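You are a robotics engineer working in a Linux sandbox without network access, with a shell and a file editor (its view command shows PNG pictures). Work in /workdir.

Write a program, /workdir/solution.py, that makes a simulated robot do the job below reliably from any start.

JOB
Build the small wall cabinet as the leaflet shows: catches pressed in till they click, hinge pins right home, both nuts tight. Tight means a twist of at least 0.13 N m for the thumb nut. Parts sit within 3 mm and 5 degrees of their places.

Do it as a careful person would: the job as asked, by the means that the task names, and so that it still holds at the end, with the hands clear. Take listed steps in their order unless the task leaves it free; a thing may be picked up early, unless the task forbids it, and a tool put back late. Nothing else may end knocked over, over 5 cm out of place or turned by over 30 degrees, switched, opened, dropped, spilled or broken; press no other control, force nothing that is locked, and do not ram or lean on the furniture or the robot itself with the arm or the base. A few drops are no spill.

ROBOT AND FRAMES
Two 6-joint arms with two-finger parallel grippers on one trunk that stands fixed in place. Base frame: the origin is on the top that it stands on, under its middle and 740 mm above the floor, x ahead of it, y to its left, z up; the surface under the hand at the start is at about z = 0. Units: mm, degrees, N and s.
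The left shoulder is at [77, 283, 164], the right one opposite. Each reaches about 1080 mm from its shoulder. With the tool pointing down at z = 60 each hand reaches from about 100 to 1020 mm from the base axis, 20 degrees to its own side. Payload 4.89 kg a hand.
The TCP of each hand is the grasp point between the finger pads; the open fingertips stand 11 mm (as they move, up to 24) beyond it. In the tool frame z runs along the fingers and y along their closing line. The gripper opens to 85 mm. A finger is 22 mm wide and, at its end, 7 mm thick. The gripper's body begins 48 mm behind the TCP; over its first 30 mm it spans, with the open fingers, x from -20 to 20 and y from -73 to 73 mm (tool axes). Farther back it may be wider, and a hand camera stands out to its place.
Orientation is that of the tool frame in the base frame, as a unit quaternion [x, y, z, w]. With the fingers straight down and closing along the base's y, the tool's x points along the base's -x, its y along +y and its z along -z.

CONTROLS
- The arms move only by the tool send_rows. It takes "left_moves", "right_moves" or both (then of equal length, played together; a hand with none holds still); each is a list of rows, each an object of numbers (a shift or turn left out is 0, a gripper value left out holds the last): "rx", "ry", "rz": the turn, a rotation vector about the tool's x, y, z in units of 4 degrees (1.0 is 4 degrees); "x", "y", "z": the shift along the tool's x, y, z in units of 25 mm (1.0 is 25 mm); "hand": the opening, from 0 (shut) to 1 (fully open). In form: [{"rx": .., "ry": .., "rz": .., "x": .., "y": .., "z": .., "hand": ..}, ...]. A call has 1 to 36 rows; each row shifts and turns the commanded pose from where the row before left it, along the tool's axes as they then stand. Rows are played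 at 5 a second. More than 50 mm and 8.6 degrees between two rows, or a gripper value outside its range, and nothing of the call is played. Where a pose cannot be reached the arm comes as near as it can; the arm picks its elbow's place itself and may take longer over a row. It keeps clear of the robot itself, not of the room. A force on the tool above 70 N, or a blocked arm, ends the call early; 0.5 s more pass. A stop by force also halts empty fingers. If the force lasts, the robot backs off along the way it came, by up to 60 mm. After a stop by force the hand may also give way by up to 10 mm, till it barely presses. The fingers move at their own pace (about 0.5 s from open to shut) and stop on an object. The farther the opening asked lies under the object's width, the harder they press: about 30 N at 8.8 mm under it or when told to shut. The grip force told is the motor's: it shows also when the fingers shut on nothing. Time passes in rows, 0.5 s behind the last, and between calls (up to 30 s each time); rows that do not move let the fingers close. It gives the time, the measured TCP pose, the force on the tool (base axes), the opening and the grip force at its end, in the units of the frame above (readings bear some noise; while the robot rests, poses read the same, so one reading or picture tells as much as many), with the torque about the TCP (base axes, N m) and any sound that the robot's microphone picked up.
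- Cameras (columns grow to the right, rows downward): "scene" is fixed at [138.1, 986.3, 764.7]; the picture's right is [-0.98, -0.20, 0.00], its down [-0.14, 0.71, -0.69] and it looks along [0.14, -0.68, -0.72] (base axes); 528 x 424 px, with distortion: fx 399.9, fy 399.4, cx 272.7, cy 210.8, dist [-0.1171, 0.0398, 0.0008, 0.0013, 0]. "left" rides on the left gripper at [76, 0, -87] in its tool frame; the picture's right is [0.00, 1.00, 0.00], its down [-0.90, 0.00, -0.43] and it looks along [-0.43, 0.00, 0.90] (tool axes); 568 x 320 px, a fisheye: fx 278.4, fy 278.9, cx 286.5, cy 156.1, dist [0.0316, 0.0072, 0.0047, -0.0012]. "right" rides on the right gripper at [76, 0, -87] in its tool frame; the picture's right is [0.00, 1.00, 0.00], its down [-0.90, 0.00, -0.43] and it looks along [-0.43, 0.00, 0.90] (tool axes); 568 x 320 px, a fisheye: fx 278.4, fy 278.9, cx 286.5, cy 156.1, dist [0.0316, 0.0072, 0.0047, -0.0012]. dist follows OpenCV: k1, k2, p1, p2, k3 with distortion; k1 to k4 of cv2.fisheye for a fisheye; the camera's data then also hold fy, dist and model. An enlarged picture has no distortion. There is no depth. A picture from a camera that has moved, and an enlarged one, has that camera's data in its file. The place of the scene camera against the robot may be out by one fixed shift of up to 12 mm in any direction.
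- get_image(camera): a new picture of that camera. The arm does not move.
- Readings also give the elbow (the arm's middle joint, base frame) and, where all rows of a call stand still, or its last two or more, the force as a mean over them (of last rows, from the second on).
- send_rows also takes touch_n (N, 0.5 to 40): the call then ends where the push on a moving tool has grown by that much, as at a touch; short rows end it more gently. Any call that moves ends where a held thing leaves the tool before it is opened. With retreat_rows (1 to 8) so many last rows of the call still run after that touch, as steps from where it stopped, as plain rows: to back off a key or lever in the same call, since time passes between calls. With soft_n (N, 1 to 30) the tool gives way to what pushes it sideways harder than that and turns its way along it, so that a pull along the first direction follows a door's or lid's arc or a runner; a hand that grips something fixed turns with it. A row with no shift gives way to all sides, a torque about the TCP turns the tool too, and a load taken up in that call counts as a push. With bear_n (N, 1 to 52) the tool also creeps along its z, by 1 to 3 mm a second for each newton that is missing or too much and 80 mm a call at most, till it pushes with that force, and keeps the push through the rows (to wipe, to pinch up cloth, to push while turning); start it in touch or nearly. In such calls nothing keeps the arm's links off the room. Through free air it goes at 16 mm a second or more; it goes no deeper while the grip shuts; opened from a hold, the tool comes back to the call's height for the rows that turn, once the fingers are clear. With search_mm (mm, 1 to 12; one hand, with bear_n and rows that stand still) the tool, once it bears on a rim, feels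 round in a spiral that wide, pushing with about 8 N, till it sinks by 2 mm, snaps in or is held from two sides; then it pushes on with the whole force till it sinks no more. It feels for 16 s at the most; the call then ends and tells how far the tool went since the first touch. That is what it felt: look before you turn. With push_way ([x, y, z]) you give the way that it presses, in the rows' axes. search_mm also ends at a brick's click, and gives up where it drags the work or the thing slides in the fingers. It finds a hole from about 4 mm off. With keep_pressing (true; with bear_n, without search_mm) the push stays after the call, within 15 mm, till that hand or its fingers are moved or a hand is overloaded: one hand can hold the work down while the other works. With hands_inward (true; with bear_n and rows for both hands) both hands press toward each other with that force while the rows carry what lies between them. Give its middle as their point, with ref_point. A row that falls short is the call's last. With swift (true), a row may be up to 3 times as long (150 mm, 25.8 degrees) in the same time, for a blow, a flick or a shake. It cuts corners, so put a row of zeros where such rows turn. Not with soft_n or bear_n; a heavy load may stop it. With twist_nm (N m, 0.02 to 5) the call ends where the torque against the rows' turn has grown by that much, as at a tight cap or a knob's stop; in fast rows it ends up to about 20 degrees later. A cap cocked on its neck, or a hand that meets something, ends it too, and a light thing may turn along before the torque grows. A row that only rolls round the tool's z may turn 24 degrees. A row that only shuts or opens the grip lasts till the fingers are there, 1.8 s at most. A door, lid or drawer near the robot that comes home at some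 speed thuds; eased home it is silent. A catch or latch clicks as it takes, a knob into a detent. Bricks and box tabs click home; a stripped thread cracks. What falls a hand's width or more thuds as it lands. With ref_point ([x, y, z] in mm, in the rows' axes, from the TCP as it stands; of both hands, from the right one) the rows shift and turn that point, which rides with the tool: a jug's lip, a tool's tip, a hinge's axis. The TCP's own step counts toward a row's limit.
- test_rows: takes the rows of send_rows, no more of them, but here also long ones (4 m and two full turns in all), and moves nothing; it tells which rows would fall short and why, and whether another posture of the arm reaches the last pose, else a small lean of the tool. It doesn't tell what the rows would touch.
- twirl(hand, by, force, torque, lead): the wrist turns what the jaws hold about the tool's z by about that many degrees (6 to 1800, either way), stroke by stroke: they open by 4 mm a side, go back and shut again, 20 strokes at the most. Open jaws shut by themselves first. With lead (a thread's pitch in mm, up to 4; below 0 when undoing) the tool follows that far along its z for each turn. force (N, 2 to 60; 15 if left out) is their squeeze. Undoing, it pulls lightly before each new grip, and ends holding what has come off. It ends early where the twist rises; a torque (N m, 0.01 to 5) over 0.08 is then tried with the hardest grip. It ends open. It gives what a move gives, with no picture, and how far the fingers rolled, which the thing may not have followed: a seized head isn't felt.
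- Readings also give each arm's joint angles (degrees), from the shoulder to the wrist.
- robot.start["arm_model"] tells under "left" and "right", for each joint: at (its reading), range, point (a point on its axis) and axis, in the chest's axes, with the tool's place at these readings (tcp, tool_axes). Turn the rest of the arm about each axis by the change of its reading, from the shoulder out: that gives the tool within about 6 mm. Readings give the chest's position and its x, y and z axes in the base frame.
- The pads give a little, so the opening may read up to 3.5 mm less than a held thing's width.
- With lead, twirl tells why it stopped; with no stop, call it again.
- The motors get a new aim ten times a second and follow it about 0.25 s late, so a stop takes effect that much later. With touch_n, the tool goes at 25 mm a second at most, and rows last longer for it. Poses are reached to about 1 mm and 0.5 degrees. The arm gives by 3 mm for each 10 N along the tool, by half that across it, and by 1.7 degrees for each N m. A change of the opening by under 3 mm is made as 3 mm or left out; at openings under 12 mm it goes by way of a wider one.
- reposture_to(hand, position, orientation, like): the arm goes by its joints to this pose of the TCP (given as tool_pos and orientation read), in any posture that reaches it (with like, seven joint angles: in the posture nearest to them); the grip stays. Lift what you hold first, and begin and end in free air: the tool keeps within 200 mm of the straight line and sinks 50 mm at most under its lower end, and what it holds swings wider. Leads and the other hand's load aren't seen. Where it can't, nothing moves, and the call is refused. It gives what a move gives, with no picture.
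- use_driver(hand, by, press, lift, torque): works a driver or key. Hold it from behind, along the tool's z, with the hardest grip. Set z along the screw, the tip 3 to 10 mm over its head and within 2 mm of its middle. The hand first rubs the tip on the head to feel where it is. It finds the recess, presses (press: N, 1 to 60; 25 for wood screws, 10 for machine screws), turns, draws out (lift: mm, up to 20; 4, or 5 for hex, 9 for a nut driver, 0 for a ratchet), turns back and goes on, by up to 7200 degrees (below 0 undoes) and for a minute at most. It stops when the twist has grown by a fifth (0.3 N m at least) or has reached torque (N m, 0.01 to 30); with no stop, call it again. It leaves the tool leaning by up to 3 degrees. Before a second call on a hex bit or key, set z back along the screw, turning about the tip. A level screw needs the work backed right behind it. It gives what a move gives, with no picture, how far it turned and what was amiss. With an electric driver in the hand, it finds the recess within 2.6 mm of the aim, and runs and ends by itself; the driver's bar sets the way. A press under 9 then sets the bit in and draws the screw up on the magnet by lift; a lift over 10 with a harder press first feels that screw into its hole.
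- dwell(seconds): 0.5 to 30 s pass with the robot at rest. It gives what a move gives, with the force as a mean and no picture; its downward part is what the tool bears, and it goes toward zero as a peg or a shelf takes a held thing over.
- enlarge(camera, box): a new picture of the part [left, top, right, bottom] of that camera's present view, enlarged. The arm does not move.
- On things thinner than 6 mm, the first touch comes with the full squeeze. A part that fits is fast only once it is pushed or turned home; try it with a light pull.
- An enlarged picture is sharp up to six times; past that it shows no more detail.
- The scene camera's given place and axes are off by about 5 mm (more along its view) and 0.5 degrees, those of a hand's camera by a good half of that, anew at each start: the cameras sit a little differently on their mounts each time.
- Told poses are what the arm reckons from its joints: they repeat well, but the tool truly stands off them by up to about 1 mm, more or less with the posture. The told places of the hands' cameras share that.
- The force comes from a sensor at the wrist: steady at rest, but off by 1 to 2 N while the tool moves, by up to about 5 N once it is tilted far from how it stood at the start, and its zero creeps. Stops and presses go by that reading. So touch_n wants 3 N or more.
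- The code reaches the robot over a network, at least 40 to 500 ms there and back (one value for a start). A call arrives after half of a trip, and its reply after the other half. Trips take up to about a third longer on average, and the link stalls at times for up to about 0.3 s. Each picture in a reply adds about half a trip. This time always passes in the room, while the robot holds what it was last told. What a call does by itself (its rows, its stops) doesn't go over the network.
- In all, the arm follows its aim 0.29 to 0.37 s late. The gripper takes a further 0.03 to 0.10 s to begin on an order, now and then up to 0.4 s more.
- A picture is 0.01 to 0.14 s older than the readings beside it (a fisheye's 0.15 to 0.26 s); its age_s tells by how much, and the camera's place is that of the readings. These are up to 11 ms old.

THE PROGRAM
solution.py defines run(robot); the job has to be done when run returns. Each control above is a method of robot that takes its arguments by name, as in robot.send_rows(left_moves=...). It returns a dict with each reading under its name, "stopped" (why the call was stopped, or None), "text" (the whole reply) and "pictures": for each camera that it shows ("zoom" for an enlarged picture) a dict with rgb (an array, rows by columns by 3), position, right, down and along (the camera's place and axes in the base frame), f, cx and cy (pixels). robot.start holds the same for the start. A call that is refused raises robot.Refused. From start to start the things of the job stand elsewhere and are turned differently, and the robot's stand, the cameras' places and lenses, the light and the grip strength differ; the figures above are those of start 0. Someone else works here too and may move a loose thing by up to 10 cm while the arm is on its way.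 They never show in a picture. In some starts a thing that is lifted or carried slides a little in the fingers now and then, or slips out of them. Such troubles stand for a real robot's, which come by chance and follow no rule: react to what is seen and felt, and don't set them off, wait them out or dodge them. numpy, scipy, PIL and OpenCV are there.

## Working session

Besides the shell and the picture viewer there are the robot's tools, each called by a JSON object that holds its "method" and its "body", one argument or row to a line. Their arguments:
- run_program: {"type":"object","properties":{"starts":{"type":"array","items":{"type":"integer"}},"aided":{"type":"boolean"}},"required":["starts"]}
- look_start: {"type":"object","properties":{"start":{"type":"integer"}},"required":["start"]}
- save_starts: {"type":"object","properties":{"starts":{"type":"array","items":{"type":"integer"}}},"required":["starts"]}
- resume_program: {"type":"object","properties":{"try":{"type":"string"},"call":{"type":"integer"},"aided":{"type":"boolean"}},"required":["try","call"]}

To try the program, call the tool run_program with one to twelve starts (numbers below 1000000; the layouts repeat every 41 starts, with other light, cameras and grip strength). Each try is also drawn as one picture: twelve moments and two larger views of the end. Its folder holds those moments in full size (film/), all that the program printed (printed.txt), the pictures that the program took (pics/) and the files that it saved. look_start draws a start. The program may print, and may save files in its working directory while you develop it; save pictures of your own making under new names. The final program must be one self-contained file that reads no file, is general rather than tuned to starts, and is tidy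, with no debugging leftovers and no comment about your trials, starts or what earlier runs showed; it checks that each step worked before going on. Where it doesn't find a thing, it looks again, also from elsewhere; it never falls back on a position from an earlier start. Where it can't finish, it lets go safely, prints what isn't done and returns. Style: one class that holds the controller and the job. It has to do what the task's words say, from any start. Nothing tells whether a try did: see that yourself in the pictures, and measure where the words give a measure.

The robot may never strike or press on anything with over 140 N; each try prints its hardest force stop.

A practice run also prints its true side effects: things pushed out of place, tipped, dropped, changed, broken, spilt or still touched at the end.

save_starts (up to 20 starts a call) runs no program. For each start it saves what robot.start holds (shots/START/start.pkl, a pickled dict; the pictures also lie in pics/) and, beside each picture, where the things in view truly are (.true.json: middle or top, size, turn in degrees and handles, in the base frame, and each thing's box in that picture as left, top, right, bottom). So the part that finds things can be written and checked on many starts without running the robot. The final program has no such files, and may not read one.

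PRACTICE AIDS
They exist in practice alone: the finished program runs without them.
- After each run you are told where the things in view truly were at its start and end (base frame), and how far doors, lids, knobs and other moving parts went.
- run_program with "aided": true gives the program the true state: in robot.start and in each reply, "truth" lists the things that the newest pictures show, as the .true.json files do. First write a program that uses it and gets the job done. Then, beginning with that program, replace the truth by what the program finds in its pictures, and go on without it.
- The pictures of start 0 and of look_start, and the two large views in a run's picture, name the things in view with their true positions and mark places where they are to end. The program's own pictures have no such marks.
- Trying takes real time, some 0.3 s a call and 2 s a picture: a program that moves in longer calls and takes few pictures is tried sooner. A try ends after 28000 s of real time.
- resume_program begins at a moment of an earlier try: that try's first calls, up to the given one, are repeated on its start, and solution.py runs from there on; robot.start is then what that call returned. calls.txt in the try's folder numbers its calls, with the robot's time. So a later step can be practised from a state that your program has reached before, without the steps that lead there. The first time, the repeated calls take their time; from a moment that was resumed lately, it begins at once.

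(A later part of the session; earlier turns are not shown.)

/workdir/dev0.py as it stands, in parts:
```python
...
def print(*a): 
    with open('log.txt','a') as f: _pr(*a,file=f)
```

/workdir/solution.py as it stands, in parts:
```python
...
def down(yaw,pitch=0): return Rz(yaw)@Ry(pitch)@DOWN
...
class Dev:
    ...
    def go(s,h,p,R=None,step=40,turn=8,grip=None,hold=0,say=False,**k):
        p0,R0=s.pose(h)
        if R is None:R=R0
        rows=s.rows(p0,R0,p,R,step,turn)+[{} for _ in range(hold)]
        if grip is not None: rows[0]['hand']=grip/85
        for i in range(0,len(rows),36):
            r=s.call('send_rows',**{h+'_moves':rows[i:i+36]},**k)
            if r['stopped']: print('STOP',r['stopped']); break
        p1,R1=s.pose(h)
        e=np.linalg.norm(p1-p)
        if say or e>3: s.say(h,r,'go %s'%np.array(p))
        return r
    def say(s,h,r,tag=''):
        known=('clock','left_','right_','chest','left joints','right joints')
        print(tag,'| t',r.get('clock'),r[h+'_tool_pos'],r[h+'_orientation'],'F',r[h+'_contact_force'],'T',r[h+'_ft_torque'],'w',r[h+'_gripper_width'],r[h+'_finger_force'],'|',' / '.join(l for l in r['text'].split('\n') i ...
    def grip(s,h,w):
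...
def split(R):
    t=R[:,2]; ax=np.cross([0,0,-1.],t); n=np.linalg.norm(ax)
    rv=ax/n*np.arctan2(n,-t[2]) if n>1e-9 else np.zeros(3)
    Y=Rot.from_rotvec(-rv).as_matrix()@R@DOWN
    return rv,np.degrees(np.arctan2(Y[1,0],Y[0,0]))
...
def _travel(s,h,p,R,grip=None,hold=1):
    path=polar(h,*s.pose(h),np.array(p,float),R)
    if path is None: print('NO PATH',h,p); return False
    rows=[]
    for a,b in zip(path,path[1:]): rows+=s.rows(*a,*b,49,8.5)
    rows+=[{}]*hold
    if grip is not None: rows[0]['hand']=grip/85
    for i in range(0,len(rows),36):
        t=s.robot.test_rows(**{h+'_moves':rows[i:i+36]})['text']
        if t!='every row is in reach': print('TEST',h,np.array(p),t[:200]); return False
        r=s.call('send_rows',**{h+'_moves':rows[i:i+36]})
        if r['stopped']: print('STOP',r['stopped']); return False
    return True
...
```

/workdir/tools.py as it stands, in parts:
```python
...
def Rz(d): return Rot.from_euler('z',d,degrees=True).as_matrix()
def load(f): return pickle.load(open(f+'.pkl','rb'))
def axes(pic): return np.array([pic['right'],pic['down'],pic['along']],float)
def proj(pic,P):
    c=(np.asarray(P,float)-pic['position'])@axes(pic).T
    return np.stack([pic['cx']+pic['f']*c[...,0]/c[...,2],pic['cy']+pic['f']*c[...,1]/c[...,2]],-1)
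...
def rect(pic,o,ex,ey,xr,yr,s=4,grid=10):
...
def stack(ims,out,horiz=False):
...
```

View /workdir/view/a.png

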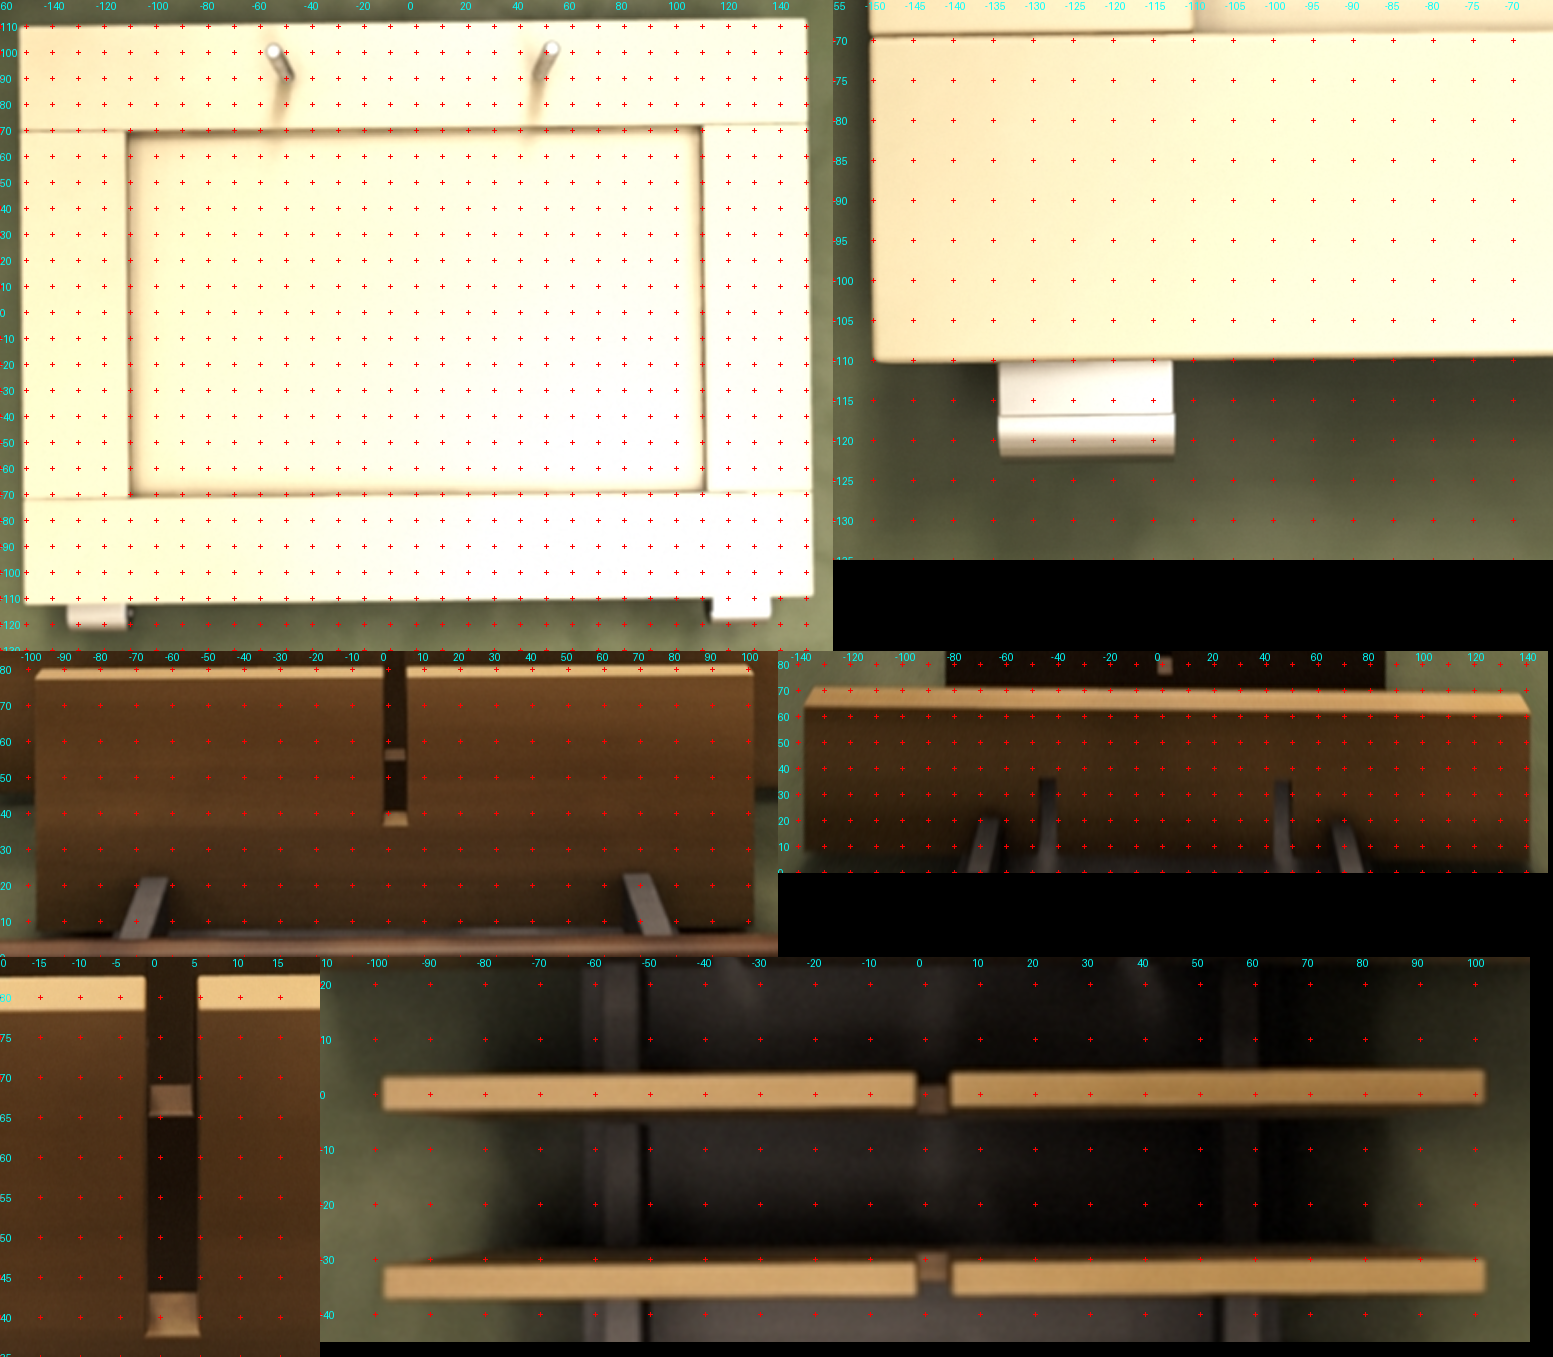

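```bash
cd /workdir; cat > t.py <<'E'
from tools import *
import glob
from scipy.optimize import least_squares
D=[load(f[:-4]) for f in sorted(glob.glob('runs/011_start9/*.pkl')+glob.glob('runs/010_start9/fing0.pkl'))]
a=np.radians(25.5); M=np.array([[0,1,0],[-np.cos(a),0,-np.sin(a)],[-np.sin(a),0,np.cos(a)]])
st0=pickle.load(open('shots/9/start.pkl','rb'))
for h in('left','right'):
    print('start E',Rot.from_matrix(axes(st0['pictures'][h]).T@M@np.array(st0['arm_model'][h]['tool_axes'])).as_rotvec()*1000)
for d in D:
    h=d['cam'];st=d['st'];R=Rot.from_quat(st[h+'_orientation']).as_matrix();Rc=axes(d['pic']).T@M
    print(h[0],np.array(st[h+'_tool_pos']),'rot',Rot.from_matrix(Rc@R.T).as_rotvec()*1000,'off',d['pic']['position']-st[h+'_tool_pos']-Rc@[76,0,-87])
def res(x):
    o=[]
    for d in D:
        h=d['cam'];st=d['st'];Rc=axes(d['pic']).T@M; p=np.array(st[h+'_tool_pos'])
        o+=list(d['pic']['position']-(p+np.cross(x[:3]/1000,p)+x[3:6]+Rc@x[6:9]))
    return o
r=least_squares(res,np.zeros(9)); print(r.x,np.std(r.fun))
E
python3 t.py
```

```text
start E [ 0.08 -1.15 -1.32]
start E [ 0.2  -1.22 -1.19]
r [407.7 180.7 150.1] rot [ 0.31 -2.12  0.18] off [ 0.61  0.89 -0.39]
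r [535.8  95.9 148.1] rot [ 0.01 -2.19 -1.11] off [ 0.39  0.68 -0.46]
r [537.  178.6 149.1] rot [ 0.51 -2.39 -1.01] off [ 0.21  0.74 -0.35]
r [413.5  72.6 148.3] rot [-0.73 -0.68 -2.17] off [ 1.02  0.32 -0.22]
r [443.5 108.3 172.9] rot [-0.65  0.45 -0.96] off [ 0.67  0.61 -0.74]
r [345.6  73.5 147.5] rot [ 1.39 -0.5  -0.29] off [ 0.2   0.73 -0.32]
r [297.4 -59.7 149.7] rot [ 0.25 -0.1  -3.22] off [ 0.98  0.86 -0.56]
r [446.8 180.4 299.1] rot [-0.7  -1.34 -0.5 ] off [ 0.31  0.91 -0.13]
r [415.5 212.5 299.3] rot [ 0.48 -2.52  0.54] off [ 1.09  0.54 -0.63]
r [384.7 181.3 298.7] rot [-0.34 -1.52 -2.84] off [ 1.25  1.01 -0.1 ]
l [561.2 690.7 130.9] rot [-0.42 -0.51 -0.25] off [-0.37 -0.61  0.67]
l [463.6 395.6 183.9] rot [-0.63 -1.41 -0.96] off [ 0.41 -0.98  0.53]
l [439.3 537.7 183.8] rot [-0.47 -0.07 -1.37] off [-0.07 -0.08  0.69]
l [466.9 560.2 310.5] rot [-0.87  0.1  -0.3 ] off [-0.33 -0.32  0.77]
l [405.5 549.8 311.7] rot [ 1.01 -1.9  -1.19] off [ 0.53 -0.67  0.28]
r [396.3  61.5 231.4] rot [-0.33 -1.64 -1.39] off [ 0.77  1.3  -0.46]
r [ 428.6 -283.2  178.1] rot [-0.43 -0.89 -0.77] off [ 1.17  0.46 -0.87]
r [ 420.  -188.4  165.8] rot [ 0.58 -1.64  0.19] off [ 1.19  0.63 -0.61]
r [440.7 -87.1 267.2] rot [-1.65 -0.76 -0.77] off [ 0.25  0.89 -0.32]
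[  1.51   0.18   1.01   0.8    0.34  -0.04  76.26  -0.04 -86.61] 0.4154413408785656
```

```bash
cd /workdir; cat > ba.py <<'E'
from tools import *
from scipy.optimize import least_squares
from scipy.ndimage import gaussian_filter1d
a=np.radians(25.5); M=np.array([[0,1,0],[-np.cos(a),0,-np.sin(a)],[-np.sin(a),0,np.cos(a)]])
def seg(a,b,n,sign,step=3):
    a,b=np.array(a,float),np.array(b,float);k=max(1,int(np.linalg.norm(b-a)/step));t=(b-a)/np.linalg.norm(b-a)
    P=a+(b-a)*((np.arange(k)+.5)/k)[:,None]
    return np.c_[P,np.tile(np.r_[t,n,sign],(k,1))]
def measure(img,uv,nrm,sign,reach,tl=2):
    s=np.arange(-reach-2,reach+2.01,.5);tg=np.c_[-nrm[:,1],nrm[:,0]]
    prof=0
    for t in np.arange(-tl,tl+1):
        q=(uv[:,None]+nrm[:,None]*s[None,:,None]+tg[:,None]*t).astype('f4'); prof=prof+cv2.remap(img,q[...,0],q[...,1],cv2.INTER_LINEAR,borderMode=cv2.BORDER_REPLICATE)/(2*tl+1)
    g=gaussian_filter1d(prof,1.5,axis=1,order=1)*2
    g=np.where(sign[:,None]==0,abs(g),g*sign[:,None])
    gw=g*np.exp(-.5*(s/reach)**2)
    pk=np.zeros_like(g,bool);pk[:,4:-4]=(g[:,4:-4]>=g[:,3:-5])&(g[:,4:-4]>g[:,5:-3])
    i=np.argmax(np.where(pk,gw,-1),1).clip(1,len(s)-2);r=np.arange(len(i))
    a,b,c=g[r,i-1],g[r,i],g[r,i+1]
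    return s[i]+.25*(a-c)/np.minimum(a-2*b+c,-1e-6),np.where(pk[r,i],b,0)
def finger_free(cam,tool,P,w):
    R,p=tool; e=R.T@(cam['position']-p); Q=(P-p)@R; ok=np.ones(len(P),bool)
    tip=24-(56.85-np.sqrt(57.06**2-(37.5-(85-w)/2)**2))
    for s in(1,-1):
        for lo,hi in (((-14,w/2-3,tip-45),(14,w/2+11,tip+3)),((-18,w/2-3,-70),(18,w/2+30,tip-17))):
            lo=np.array(lo,float);hi=np.array(hi,float)
            if s<0: lo[1],hi[1]=-hi[1],-lo[1]
            d=Q-e; t0=(lo-e)/d;t1=(hi-e)/d
            ok&=~((np.minimum(t0,t1).max(1)<np.maximum(t0,t1).min(1))&(np.minimum(t0,t1).max(1)<1))
    return ok
def cabinet(g):
    H=g['H'];S=[];X,Y,xi,yi=g['X'],g['Y'],g['xi'],g['yi']
    for s in(1,-1):
        S+=[seg((s*X,-107,H),(s*X,107,H),(-s,0,0),1),seg((-90,s*Y,H),(90,s*Y,H),(0,-s,0),1)]
        S+=[seg((s*xi,-94,H),(s*xi,-6,H),(s,0,0),1),seg((s*xi,94,H),(s*xi,6,H),(s,0,0),1)]
        for a,b in((-135,-115),(-101,-52),(-40,-20),(-6,40),(52,72),(86,135)): S.append(seg((a,s*yi,H),(b,s*yi,H),(0,s,0),1))
        for c,w in((g['g1'],g['gw']),(g['g2'],g['gw']),(g['n1'],g['nw']),(g['n2'],g['nw']),(g['n3'],g['nw'])):
            for k in(1,-1): S.append(seg((c+k*w/2,s*99.5,H),(c+k*w/2,s*101.5,H),(k,0,0),1,1))
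        for k in(1,-1): S.append(seg((s*139.5,g['e']+k*g['gw']/2,H),(s*141.5,g['e']+k*g['gw']/2,H),(0,k,0),1,1))
    return np.vstack(S)
def campose(d,delta,mode,E):
    pic=dict(d['pic']);h=d['cam'];Rc=axes(pic).T@M
    if mode=='cam': p=pic['position']-Rc@[76,0,-87]
    else: p=np.array(d['st'][h+'_tool_pos']);Rc=E.T@Rc
    A=(Rc@Rot.from_rotvec(np.radians(delta[3:])).as_matrix()@M.T).T
    pic.update(position=p+Rc@(np.array([76,0,-87])+delta[:3]),right=A[0],down=A[1],along=A[2])
    return pic,(Rc,p)
E
cat > t.py <<'E'
from ba import *
names=['c_top','c_top2','c_top3','c_b1','c_b3','c_k1','c_end','c_far','c_k2']
D=[load('runs/011_start9/'+n) for n in names]
G=dict(H=85.5,X=150,Y=110,xi=138,yi=98,g1=-46,g2=46,gw=7,n1=-108,n2=-13,n3=79,nw=9,e=0)
E=Rot.from_rotvec([.00014,-.0012,-.00125]).as_matrix()
for mode in('cam','tool'):
  x=np.r_[416,181,-91,0,0,-4,0,0,0,list(G.values())]
  def pts(x):
    g=dict(zip(G,x[9:]));m=cabinet(g);R=Rz(x[2]);return m[:,:3]@R.T+[x[0],x[1],0],m[:,3:6]@R.T,m[:,6:9]@R.T,m[:,9]
  for reach in(3.5,3,2,1.5,1,1):
    P,T,N,sg=pts(x);obs=[]
    for d in D:
        cam,tool=campose(d,x[3:9],mode,E);uv=proj(cam,P);t=proj(cam,P+T*.1)-uv;n=np.c_[-t[:,1],t[:,0]];n/=np.linalg.norm(n,axis=1)[:,None]
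        n*=np.sign(((proj(cam,P+N*.1)-uv)*n).sum(1))[:,None]
        ok=(uv>8).all(1)&(uv<560).all(1)&finger_free(cam,tool,P,85)&((P-cam['position'])@cam['along']>20)
        sc=cam['f']/np.linalg.norm(P[ok]-cam['position'],axis=1).mean()
        off,st=measure(cam['rgb'].astype('f4').mean(2),uv[ok],n[ok],sg[ok],max(2,reach*sc))
        k=np.where(ok)[0][st>3];obs.append((k,(uv[ok]+n[ok]*off[:,None])[st>3],n[k],sc))
    def res(x,split=False):
        P=pts(x)[0];o=[]
        for d,(k,uv,n,sc) in zip(D,obs): o.append(((proj(campose(d,x[3:9],mode,E)[0],P[k])-uv)*n).sum(1)/sc)
        if split: return o
        return np.concatenate(o+[(x[9:]-list(G.values()))*np.r_[3,[.02 if reach<2 else 3]*12]])
    x=least_squares(res,x,loss='cauchy',f_scale=.3).x
  print(mode,x[:3],x[3:9],dict(zip(G,x[9:].round(2).tolist())));print([(n,len(r),round(float(np.median(abs(r))),2)) for n,r in zip(names,res(x,True))])
  pickle.dump(x,open('x_%s.pkl'%mode,'wb'))
E
python3 t.py
```

```text
cam [416.9  181.96 -91.44] [ 2.2   0.17 -4.25 -0.01  0.02  0.15] {'H': 84.41, 'X': 149.88, 'Y': 109.93, 'xi': 137.88, 'yi': 97.9, 'g1': -45.94, 'g2': 45.92, 'gw': 6.84, 'n1': -107.79, 'n2': -12.99, 'n3': 78.85, 'nw': 8.82, 'e': -0.06}
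[('c_top', 450, 0.07), ('c_top2', 509, 0.06), ('c_top3', 450, 0.06), ('c_b1', 53, 0.22), ('c_b3', 69, 0.03), ('c_k1', 61, 0.13), ('c_end', 39, 0.15), ('c_far', 97, 0.13), ('c_k2', 120, 0.1)]
tool [415.78 180.95 -91.37] [ 2.97 -0.37 -3.68 -0.08 -0.05  0.13] {'H': 84.39, 'X': 149.95, 'Y': 109.96, 'xi': 137.95, 'yi': 97.93, 'g1': -45.91, 'g2': 45.98, 'gw': 6.86, 'n1': -107.83, 'n2': -12.96, 'n3': 78.89, 'nw': 8.84, 'e': 0.01}
[('c_top', 452, 0.05), ('c_top2', 510, 0.11), ('c_top3', 451, 0.11), ('c_b1', 53, 0.11), ('c_b3', 69, 0.15), ('c_k1', 61, 0.09), ('c_end', 39, 0.11), ('c_far', 96, 0.12), ('c_k2', 122, 0.04)]
```

```bash
cd /workdir; cat > t.py <<'E'
from ba import *
x=pickle.load(open('x_tool.pkl','rb'));E=Rot.from_rotvec([.00014,-.0012,-.00125]).as_matrix()
C=lambda n: campose(load('runs/'+n),x[3:9],'tool',E)
ims=[]
for w in(85,20):
    cam,(R,p)=C('010_start9/fing%d'%w)
    ims.append(rect(cam,p+R[:,0]*11,R[:,1],R[:,2],(w/2-16,w/2+24),(-32,28),7,5))
    ims.append(rect(cam,p+R[:,0]*11,R[:,1],R[:,2],(-w/2-24,-w/2+16),(-32,28),7,5))
cam,(R,p)=C('010_start9/fing85'); ims.append(rect(cam,p+R[:,1]*42.6,R[:,0],R[:,2],(-20,20),(-32,28),7,5))
stack(ims,'view/1.png',1)
R=Rz(x[2]);o=np.array([x[0],x[1],0]);Z=np.array([0,0,1.])
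P=lambda n:C('011_start9/'+n)[0]
b=[rect(P('c_k2'),o+R[:,0]*150,R[:,1],Z,(-128,-96),(68,96),10,5),rect(P('c_far'),o+R[:,1]*98,R[:,0],Z,(68,132),(58,86),10,5),rect(P('c_k1'),o+Z*85,R[:,0],R[:,1],(92,156),(-128,-100),8,5)]
stack(b,'view/2.png',1)
c=[rect(P('c_b1'),o+Z*71,R[:,0],R[:,1],(97,127),(73,103),10,5),rect(P('c_far'),o+Z*71,R[:,0],R[:,1],(97,127),(73,103),10,5),rect(P('c_top3'),o+Z*71,R[:,0],R[:,1],(-92,-62),(73,103),10,5),rect(P('c_top2'),o+Z*71,R[:,0],R[:,1],(-92,-62),(73,103),10,5),rect(P('c_far'),o+R[:,1]*78,R[:,0],Z,(97,127),(50,80),10,5)]
stack(c,'view/3.png',1)
P=lambda n:C('008_start9/'+n)[0]
d=[rect(P('pin'),np.array([204,44,24]),[0,1,0],[-1,0,0],(-42,42),(-12,12),9,5),rect(P('mc2'),np.array([103,70,7]),Rz(42)[:,0],Rz(42)[:,1],(-16,16),(-12,12),10,5),rect(P('cab_kn'),np.array([256,39,20]),[1,0,0],[0,1,0],(-12,12),(-12,12),10,5)]
stack(d,'view/4.png',1)
stack([Image.open(f'view/{i}.png') for i in(1,2,3,4)],'view/a.png')
E
python3 t.py
```

```text
(no output)
```

View /workdir/view/a.png

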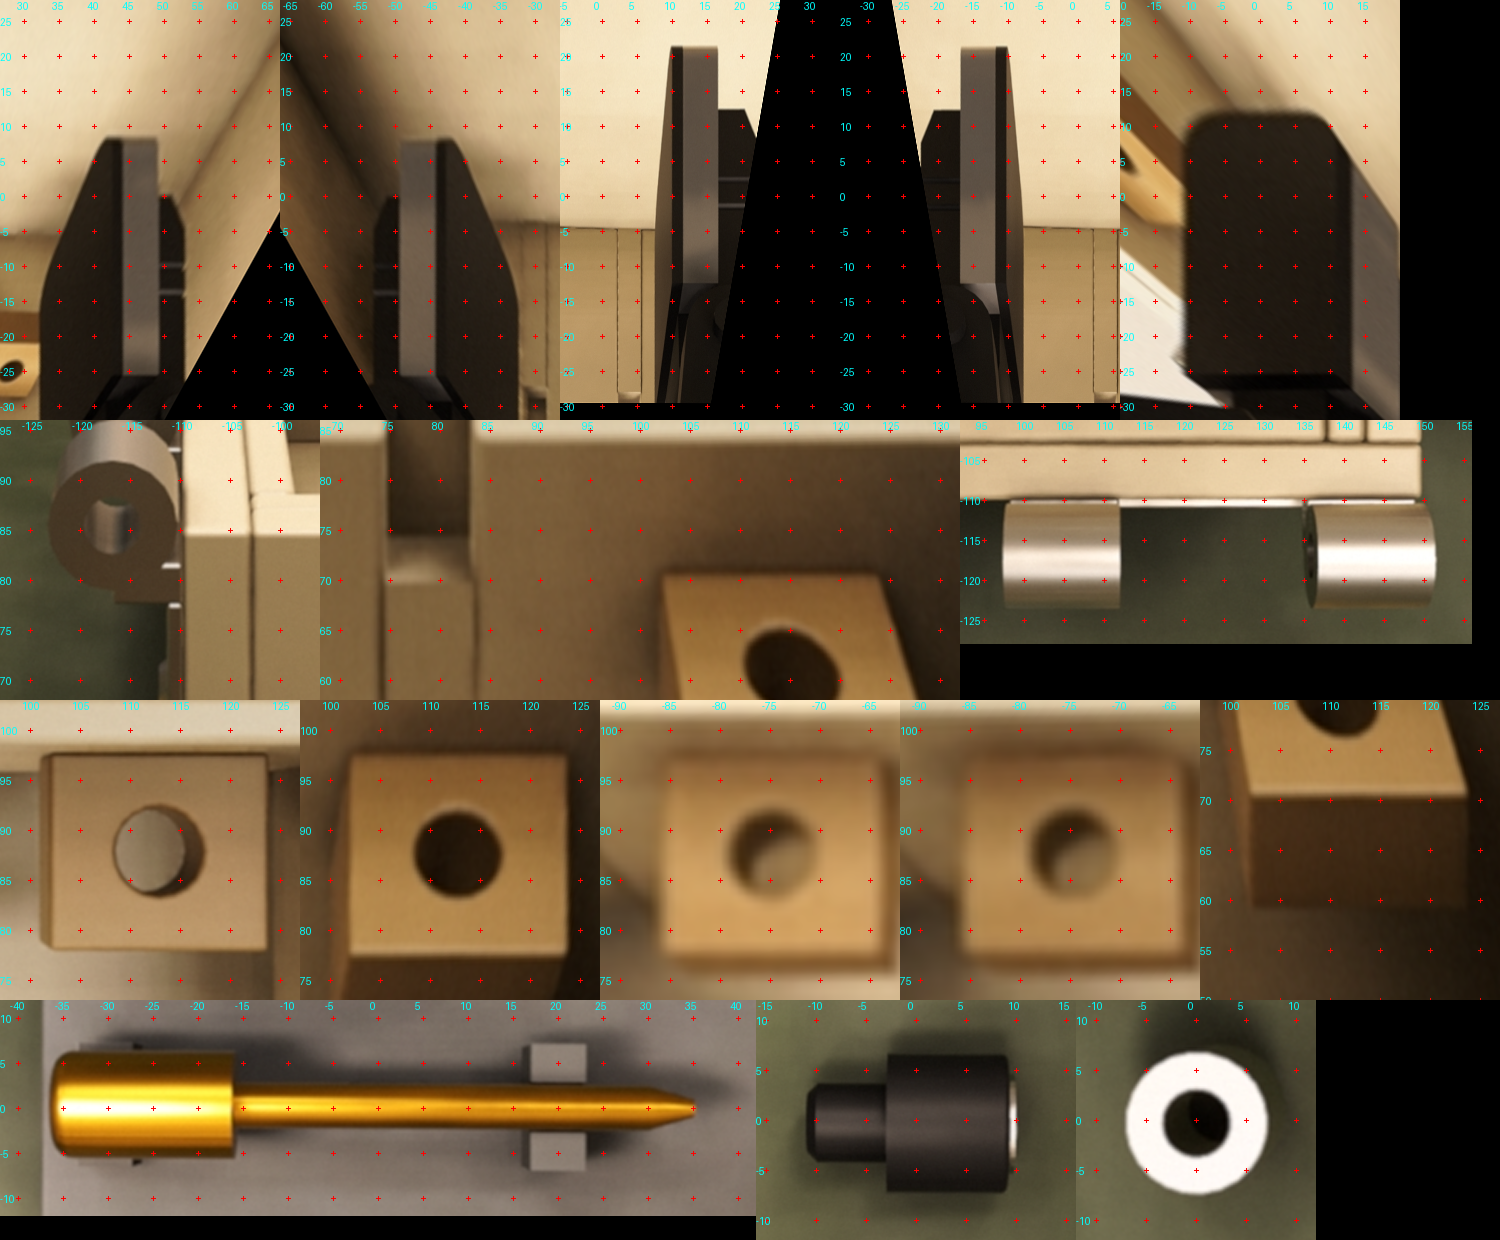

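```bash
cd /workdir
mkdir -p src; cat > src/10_head.py <<'E'
"""Builds the small wall cabinet with two arms and their hand cameras.

Lengths are in mm, angles in degrees. Poses are 4 x 4 matrices in the base frame.
"""
import cv2
import numpy as np
from scipy.ndimage import gaussian_filter1d
from scipy.spatial.transform import Rotation

HANDS = ("left", "right")
SIDE = {"left": 1, "right": -1}
OTHER = {"left": "right", "right": "left"}
UP = np.array([0.0, 0.0, 1.0])

# The cabinet in its own frame: x along its length, hinges towards -y, z from the table.
RIM, FLOOR = 85.0, 6.0
GROOVES = (-46.0, 46.0)
NOTCHES = (-108.0, -13.0, 79.0)
NOTCH_FLOOR = 70.0
BLOCKS = ((113.0, 88.0), (-75.0, 88.0))
BLOCK_TOP = 71.5
HINGE_Y, HINGE_Z = -117.0, 85.5
# The door in its own frame: the cabinet's axes, z from its underside.
DOOR_THICK, STUD_TOP = 12.0, 48.0
STUDS = ((-48.0, 90.0), (48.0, 90.0))


def shift(x=0.0, y=0.0, z=0.0):
    T = np.eye(4)
    T[:3, 3] = x, y, z
    return T


def spin(vector):
    """The turn by a rotation vector in degrees."""
    T = np.eye(4)
    T[:3, :3] = Rotation.from_rotvec(vector, degrees=True).as_matrix()
    return T


def frame(point, yaw=0.0):
    return shift(*point) @ spin(UP * yaw)


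def inv(T):
    out = np.eye(4)
    out[:3, :3] = T[:3, :3].T
    out[:3, 3] = -T[:3, :3].T @ T[:3, 3]
    return out


def at(T, points):
    return np.asarray(points, float) @ T[:3, :3].T + T[:3, 3]


def yaw_of(T):
    return np.degrees(np.arctan2(T[1, 0], T[0, 0]))


def turn_between(A, B):
    """The rotation vector from A to B, in A's axes."""
    return Rotation.from_matrix(A[:3, :3].T @ B[:3, :3]).as_rotvec(degrees=True)


def wrap(angle):
    return (angle + 180.0) % 360.0 - 180.0


def norm(v):
    return np.linalg.norm(v, axis=-1)


def unit(v):
    return v / np.maximum(norm(v), 1e-9)[..., None]


def beads(a, b, radius, count):
    """Balls (x, y, z, radius) in a row."""
    return np.c_[np.linspace(a, b, count), np.full(count, float(radius))]


def fingertip(width):
    """How far the fingertips stand beyond the TCP at an opening."""
    return np.sqrt(57.06 ** 2 - (width / 2 - 5.0) ** 2) - 32.85


DOWN = spin((0, 180, 0))
MOUNT = shift(76, 0, -87) @ spin((0, -25.5, 0)) @ spin((0, 0, 90))

E
cat > src/20_motion.py <<'E'

class CabinetBuilder:
    """The controller of both arms, and the job."""

    def __init__(self, robot):
        self.robot = robot
        self.state = robot.start
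        self.mount = {hand: MOUNT for hand in HANDS}
        self.opening = {hand: 85.0 for hand in HANDS}
        self.load = {hand: np.zeros((0, 4)) for hand in HANDS}
        self.solids = {}
        self.cabinet = None
        self.door = None
        self.door_on = False
        self.survey_pictures = []
        self.calibrated = set()
        pictures, model = robot.start["pictures"], robot.start["arm_model"]
        self.lens = {hand: pictures[hand] for hand in HANDS}
        told = [np.array(model[hand]["tool_axes"]).T @ MOUNT[:3, :3] for hand in HANDS]
        seen = [self.camera_axes(pictures[hand]) for hand in HANDS]
        self.axes_fix = Rotation.from_matrix([a @ b.T for a, b in zip(told, seen)]).mean().as_matrix()

    # ------------------------------------------------------------------ readings

    def call(self, name, **arguments):
        reply = getattr(self.robot, name)(**arguments)
        if "clock" in reply:
            self.state = reply
        return reply

    def pose(self, hand):
        T = shift(*self.state[hand + "_tool_pos"])
        T[:3, :3] = Rotation.from_quat(self.state[hand + "_orientation"]).as_matrix()
        return T

    def width(self, hand):
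        return self.state[hand + "_gripper_width"]

    def force(self, hand):
        return np.array(self.state[hand + "_contact_force"])

    def torque(self, hand):
        return np.array(self.state[hand + "_ft_torque"])

    # ------------------------------------------------------------------ reach and clearance

    @staticmethod
    def joints(hand, T):
        """The joint angles and the links (as balls) of an arm with its tool at T; None out of reach."""
        mirror = np.array([1.0, SIDE[hand], 1.0])
        tool_x, tool_z = T[:3, 0] * mirror, T[:3, 2] * mirror
        base = np.array([60.0, 420.0, 164.0])
        wrist3 = T[:3, 3] * mirror - 241.8 * tool_z
        out = wrist3 - base
        radius = np.hypot(out[0], out[1])
        if radius < 140:
            return None
        heading = np.arctan2(out[1], out[0]) + np.arcsin(134 / radius)
        ahead = np.array([np.cos(heading), np.sin(heading), 0.0])
        inward = np.array([ahead[1], -ahead[0], 0.0])
        in_plane = np.hypot(tool_z @ ahead, tool_z[2])
        axis = (tool_z @ ahead * UP - tool_z[2] * ahead) / max(in_plane, 1e-6)
        wrist2 = wrist3 - 100 * axis
        far, high = (wrist2 - base) @ ahead, wrist2[2] - base[2]
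        cosine = (far ** 2 + high ** 2 - 425 ** 2 - 392 ** 2) / (2 * 425 * 392)
        if abs(cosine) > 1:
            return None
        bend = np.arccos(cosine)
        lean = np.arctan2(far, high) - np.arctan2(392 * np.sin(bend), 425 + 392 * cosine)
        q = np.degrees([-heading, lean, bend, lean + bend - np.arctan2(axis @ ahead, axis[2]) + np.pi / 2,
                        np.arctan2(in_plane, tool_z @ inward),
                        np.arctan2(tool_x @ np.cross(tool_z, axis), -tool_x @ axis)])
        q[3] = (q[3] + 76) % 360 - 76
        if (q < (-168, -93, 8, -63, 12, -173)).any() or (q > (168, 110, 162.5, 270, 168, 173)).any():
            return None
        elbow = base + 425 * (np.sin(lean) * ahead + np.cos(lean) * UP)
        wrist1 = wrist2 - 127 * inward
        inner = np.vstack([beads(base - 150 * UP, base, 62, 5), beads(base + 35 * inward, base + 138 * inward, 60, 4),
                           beads(base + 138 * inward + (elbow - base) * 0.15, elbow + 138 * inward, 50, 10)])
        middle = np.vstack([beads(elbow + 138 * inward, elbow, 60, 3), beads(elbow, wrist1, 42, 9)])
        outer = np.vstack([beads(wrist1, wrist2, 42, 4), beads(wrist2, wrist3, 42, 3),
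                           beads(wrist3 - 15 * tool_z, wrist3 + 100 * tool_z, 40, 4)])
        for balls in (inner, middle, outer):
            balls[:, :3] *= mirror
        return q, inner, middle, outer

    @staticmethod
    def gripper_balls(width):
        """The gripper and its camera in the tool frame."""
        tip, half = fingertip(width), width / 2
        balls = [[0, 0, -72, 26], [0, 0, -100, 37], [0, 0, -128, 38], [55, 0, -120, 20],
                 [81, 10, -98, 19], [81, -10, -98, 19]]
        for s in (1, -1):
            balls += [[x, s * (half + 3.3), tip - z, 3.4] for x in (-7.6, 0, 7.6) for z in (3.4, 10, 17)]
            balls += [[x, s * (half + 6), tip - 25, 7.5] for x in (-4, 4)]
            balls += [[x, s * (half + 12), tip - 40, 11] for x in (-4, 4)]
            balls += [[0, s * (half + 19), tip - 54, 14], [0, s * (0.5 * half + 36), -47, 14],
                      [0, s * (0.25 * half + 48), -65, 14], [0, s * 34, -75, 20]]
        return np.array(balls, float)

    def hand_balls(self, hand, T, width=None, load=None):
        balls = np.vstack([self.gripper_balls(self.width(hand) if width is None else width),
                           self.load[hand] if load is None else load])
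        return np.c_[at(T, balls[:, :3]), balls[:, 3]]

    @staticmethod
    def gap(a, b):
        return (norm(a[:, None, :3] - b[None, :, :3]) - a[:, None, 3] - b[None, :, 3]).min()

    def robot_gap(self, hand, T, width=None, load=None, other=None):
        """The least distance of the hand at T from the robot itself, the other hand being at `other`."""
        arm = self.joints(hand, T)
        if arm is None:
            return -np.inf
        moving = np.vstack([arm[3], self.hand_balls(hand, T, width, load)])
        least = self.gap(moving, arm[1])
        moving = np.vstack([moving, arm[2], arm[1][-8:]])
        least = min(least, self.gap(moving, MAST))
        other = self.pose(OTHER[hand]) if other is None else other
        rest = self.joints(OTHER[hand], other)
        if rest is not None:
            least = min(least, self.gap(moving, np.vstack([*rest[1:], self.hand_balls(OTHER[hand], other)])))
        return least

    def room_gap(self, hand, T, width=None, load=None, ignore=()):
        """The least distance of the hand at T, its wrist and its load from the known things on the table."""
        arm = self.joints(hand, T)
        if arm is None:
            return -np.inf
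        balls = np.vstack([arm[3], arm[2], self.hand_balls(hand, T, width, load)])
        least = (WALL_X - balls[:, 0] - balls[:, 3]).min()
        if "table" not in ignore:
            least = min(least, (balls[:, 2] - balls[:, 3]).min())
        for name, boxes in self.solids.items():
            if name not in ignore:
                for centre, half in boxes:
                    outside = np.abs((balls[:, :3] - centre[:3, 3]) @ centre[:3, :3]) - half
                    distance = norm(np.maximum(outside, 0)) + np.minimum(outside.max(1), 0)
                    least = min(least, (distance - balls[:, 3]).min())
        return least

    # ------------------------------------------------------------------ motion

    @staticmethod
    def rows_along(poses, step=48.0, turn=8.4):
        rows = []
        for A, B in zip(poses, poses[1:]):
            way, rotation = B[:3, 3] - A[:3, 3], turn_between(A, B)
            count = int(max(norm(way) / step, norm(rotation) / turn)) + 1
            for i in range(count):
                axes = (A @ spin(rotation * i / count))[:3, :3]
                values = np.r_[axes.T @ way / 25, rotation / 4] / count
                rows.append(dict(zip(("x", "y", "z", "rx", "ry", "rz"), values.tolist())))
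        return rows

    def send(self, hand, rows, **options):
        """Plays rows, and gives the last reply."""
        for first in range(0, len(rows), 36):
            reply = self.call("send_rows", **{hand + "_moves": rows[first:first + 36]}, **options)
            if reply["stopped"] or "out of reach" in reply["text"]:
                break
        return reply

    def move(self, hand, *poses, step=48.0, turn=8.4, rest=0, opening=None, **options):
        """Goes through the poses in straight lines and stands still for `rest` rows."""
        rows = self.rows_along([self.pose(hand), *poses], step, turn) + [{} for _ in range(rest)]
        if opening is not None:
            self.opening[hand] = opening
            rows[0]["hand"] = opening / 85
        return self.send(hand, rows, **options)

    def slide(self, hand, way, **options):
        """Shifts the tool by a vector in the base frame."""
        return self.move(hand, shift(*way) @ self.pose(hand), **options)

    def grip(self, hand, opening):
        self.opening[hand] = opening
        return self.send(hand, [{"hand": opening / 85}])

    @staticmethod
    def arcs(hand, A, B):
        """The ways from A to B round the arm's base, for each way of turning the wrist."""
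        base = np.array([60.0, 420.0 * SIDE[hand]])

        def coordinates(T):
            out = T[:2, 3] - base
            axis = np.cross(-UP, T[:3, 2])
            tilt = unit(axis) * np.degrees(np.arctan2(norm(axis), -T[2, 2]))
            return np.r_[np.arctan2(out[1], out[0]), norm(out), T[2, 3], yaw_of(spin(-tilt) @ T @ DOWN), tilt]

        a, b = coordinates(A), coordinates(B)
        short = wrap(b[3] - a[3])
        for roll in (short, short - np.copysign(360, short)):
            change = b - a
            change[3] = roll
            length = np.hypot(change[0] * max(a[1], b[1]), norm(change[1:3]))
            count = int(max(length / 46, np.hypot(roll, norm(change[4:])) / 8.2)) + 1
            steps = [a + change * i / count for i in range(1, count + 1)]
            yield [shift(*base + c[1] * np.array([np.cos(c[0]), np.sin(c[0])]), c[2]) @ spin(c[4:])
                   @ spin(UP * c[3]) @ DOWN for c in steps]

    def way_is_clear(self, hand, poses, width, margin):
        last = self.joints(hand, self.pose(hand))
        for T in poses:
            arm = self.joints(hand, T)
            if arm is None or (last is not None and np.abs(arm[0] - last[0]).max() > 90):
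                return False
            last = arm
        return all(self.robot_gap(hand, T, width) > 0 and self.room_gap(hand, T, width) > margin for T in poses)

    def ways(self, hand, goal, width):
        """Ways to the goal that are clear of what is known: up, round the base and down. Low ones first."""
        start = self.pose(hand)
        base = np.array([60.0, 420.0 * SIDE[hand]])
        for rise in (0, 40, 90, 160, 240):
            height = max(start[2, 3], goal[2, 3]) + rise
            A, B = shift(z=height - start[2, 3]) @ start, shift(z=height - goal[2, 3]) @ goal
            easy = [shift(*unit(T[:2, 3] - base) * (np.clip(norm(T[:2, 3] - base), 430, 700) - norm(T[:2, 3] - base)))
                    @ T for T in (A, B)]
            for stops in ([A, B], [A, *easy, B]):
                legs = [list(self.arcs(hand, P, Q)) for P, Q in zip(stops, stops[1:])]
                for choice in (0, 1):
                    across = [T for i, leg in enumerate(legs) for T in leg[choice if i == len(legs) // 2 else 0]]
                    if self.way_is_clear(hand, across, width, 12.0):
                        yield [T for T, wanted in ((A, height > start[2, 3] + 1),) if wanted] + across \
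                            + [T for T, wanted in ((goal, height > goal[2, 3] + 1),) if wanted]

    def travel(self, hand, goal, opening=None, rest=3, step=48.0, turn=8.4):
        """Takes the hand through free air to a pose. False if no way was found or it was stopped."""
        width = self.width(hand) if opening is None else max(opening, self.width(hand))
        for tried, way in enumerate(self.ways(hand, goal, width)):
            if tried > 5:
                break
            outline = self.rows_along([self.pose(hand), *way[len(way) // 36::len(way) // 36 + 1], goal], 2000, 170)
            if "every row is in reach" not in self.call("test_rows", **{hand + "_moves": outline[:36]})["text"]:
                continue
            reply = self.move(hand, *way, step=step, turn=turn, rest=rest, opening=opening)
            if reply["stopped"]:
                return False
            if norm(self.pose(hand)[:3, 3] - goal[:3, 3]) < 8:
                return True
            break
        return False

    def parked(self, hand, heading=75.0):
        """A pose out of the other hand's way, the arm pointing `heading` degrees to its own side."""
        side = SIDE[hand]
        return frame((60, 420 * side, 340), heading * side) @ shift(450, -134 * side, 0) @ DOWN

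    def park(self, hand, heading=75.0):
        goal = self.parked(hand, heading)
        return norm(self.pose(hand)[:3, 3] - goal[:3, 3]) < 20 or self.travel(hand, goal, rest=0)

E
python3 - <<'E'
import re
s=open('/workdir/src/10_head.py').read()
s=s.replace('''MOUNT = shift(76, 0, -87) @ spin((0, -25.5, 0)) @ spin((0, 0, 90))
''','''MOUNT = shift(76, 0, -87) @ spin((0, -25.5, 0)) @ spin((0, 0, 90))
MAST = beads((-15, 0, 20), (-15, 0, 700), 40, 18)
WALL_X = 830.0
''')
open('/workdir/src/10_head.py','w').write(s)
E
cat > src/30_vision.py <<'E'
    # ------------------------------------------------------------------ pictures

    @staticmethod
    def camera_axes(picture):
        return Rotation.from_matrix(np.array([picture["right"], picture["down"], picture["along"]]).T).as_matrix()

    def shoot(self, hand, points):
        """An enlarged picture from a hand at rest that just holds these points."""
        seen = at(inv(self.pose(hand) @ self.mount[hand]), points)
        seen = seen[:, :2] / np.maximum(seen[:, 2:], 0.4 * norm(seen)[:, None])
        low, high = seen.min(0), seen.max(0)
        middle, half = (low + high) / 2, max((high - low).max() / 2, 0.17)
        ends = np.array([middle - (half, 0), middle + (half, 0)])
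        lens = self.lens[hand]
        angle = np.arctan(norm(ends))
        angle = angle * (1 + np.polyval(np.r_[lens["dist"][::-1], 0], angle ** 2))
        pixels = (lens["cx"], lens["cy"]) + lens["f"] * angle[:, None] * unit(ends)
        rows, columns = lens["rgb"].shape[:2]
        row = int(np.clip(pixels[:, 1].mean(), 4, rows - 4))
        box = [int(np.clip(pixels[0, 0], 0, columns - 60)), row - 4, int(np.clip(pixels[1, 0], 60, columns)), row + 4]
        picture = self.call("enlarge", camera=hand, box=box)["pictures"]["zoom"]
        tool = self.pose(hand)
        tool[:3, :3] = self.axes_fix @ self.camera_axes(picture) @ MOUNT[:3, :3].T
        return {"rgb": picture["rgb"].astype(np.float32), "f": picture["f"], "hand": hand, "tool": tool,
                "centre": np.array([picture["cx"], picture["cy"]]), "width": self.width(hand)}

    @staticmethod
    def ring(centre, radius, count=16):
        angles = np.linspace(0, 2 * np.pi, count, endpoint=False)
        return np.asarray(centre, float) + radius * np.c_[np.cos(angles), np.sin(angles), np.zeros(count)]

E
cat > dev.py <<'E'

import pickle, time
from PIL import Image
np.set_printoptions(precision=2, suppress=True, linewidth=170)
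def log(*a):
    with open('log.txt','a') as f: print(*a,file=f)
def brief(r):
    known=('clock','left_','right_','chest','left joints','right joints')
    return ' / '.join(l for l in r['text'].split('\n') if not l.startswith(known))
class Dev(CabinetBuilder):
    def __init__(s,robot):
        s.truth=robot.start.get('truth') or []; s.ncall=0; s.tag=''; s.known={}
        s.note_truth(s.truth)
        super().__init__(robot)
    def note_truth(s,ts):
        for t in ts: s.known[(t['name'],tuple(t['centre']))]=t
    def call(s,name,**k):
        r=super().call(name,**k); s.ncall+=1
        if r.get('truth'): s.truth=r['truth']; s.note_truth(s.truth)
        b=brief(r)
        if name in('send_rows','twirl','reposture_to','dwell') and (b or set(k)-{'left_moves','right_moves'}):
            h=k.get('hand') or ('left' if 'left_moves' in k else 'right')
            log('  #%d %.0fs'%(s.ncall,r['clock']),name,h[0],{a:(np.round(v,2).tolist() if not isinstance(v,str) else v) for a,v in k.items() if 'moves' not in a},r[h+'_tool_pos'],'F',r[h+'_contact_force'],'T',r[h+'_ft_torque'],'w',r[h+'_gripper_width'],'|',b.replace('the commanded pose now lies on the row\'s line, as far along as the tool got','').replace('the force on the tool changed by as much as was asked','touch'))
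        if name=='test_rows' and b!='every row is in reach': log('  #%d test'%s.ncall,b[:250])
        return r
    def shoot(s,hand,points):
        p=super().shoot(hand,points)
        q=dict(p,rgb=None,mount=s.mount[hand],truth=s.truth,tag=s.tag,call=s.ncall,cabinet=s.cabinet,door=s.door); p['call']=s.ncall
        pickle.dump(q,open('p%03d.pkl'%s.ncall,'wb'))
        return p
    def things(s,name): return [t for t in s.known.values() if t['name']==name]
    def say(s,h,tag=''):
        r=s.state; log(tag,'#%d %.0fs'%(s.ncall,r['clock']),r[h+'_tool_pos'],r[h+'_orientation'],'F',r[h+'_contact_force'],'T',r[h+'_ft_torque'],'w',r[h+'_gripper_width'],r[h+'_finger_force'])
E
cat > build.sh <<'E'
#!/bin/bash
cd /workdir
if [ -n "$1" ]; then cat src/[1-8]*.py dev.py $1 > solution.py; else cat src/*.py > solution.py; fi
cat src/[1-8]*.py > core.py
python3 -c "import ast;ast.parse(open('solution.py').read())"
E
chmod +x build.sh
cat > t.py <<'E'
from tools import *
# mast from two scene views
import json
ims=[]
for s in (0,3,19,9):
    ims.append(Image.open(f'shots/{s}/pics/000_scene.png').convert('RGB'))
    p=pickle.load(open(f'shots/{s}/start.pkl','rb'))['pictures']['scene']
    d=ImageDraw.Draw(ims[-1])
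    K=np.array([[p['f'],0,p['cx']],[0,p['fy'],p['cy']],[0,0,1]])
    for x in (0,-100,-200):
      for z in range(0,900,100):
        c=axes(p)@(np.array([x,0,z])-p['position'])
        if c[2]>50 and abs(c[:2]/c[2]).max()<.9:
            u,v=cv2.projectPoints(c[None],np.zeros(3),np.zeros(3),K,p['dist'])[0].ravel(); d.ellipse([u-2,v-2,u+2,v+2],fill=(255,0,0) if x==0 else (255,255,0))
    for y in range(-900,1000,100):
        c=axes(p)@(np.array([850,y,0])-p['position'])
        if c[2]>50 and abs(c[:2]/c[2]).max()<.9:
            u,v=cv2.projectPoints(c[None],np.zeros(3),np.zeros(3),K,p['dist'])[0].ravel(); d.ellipse([u-2,v-2,u+2,v+2],fill=(0,0,255))
stack(ims[1:],'view/a.png',1)
E
python3 t.py
```

```text
(no output)
```

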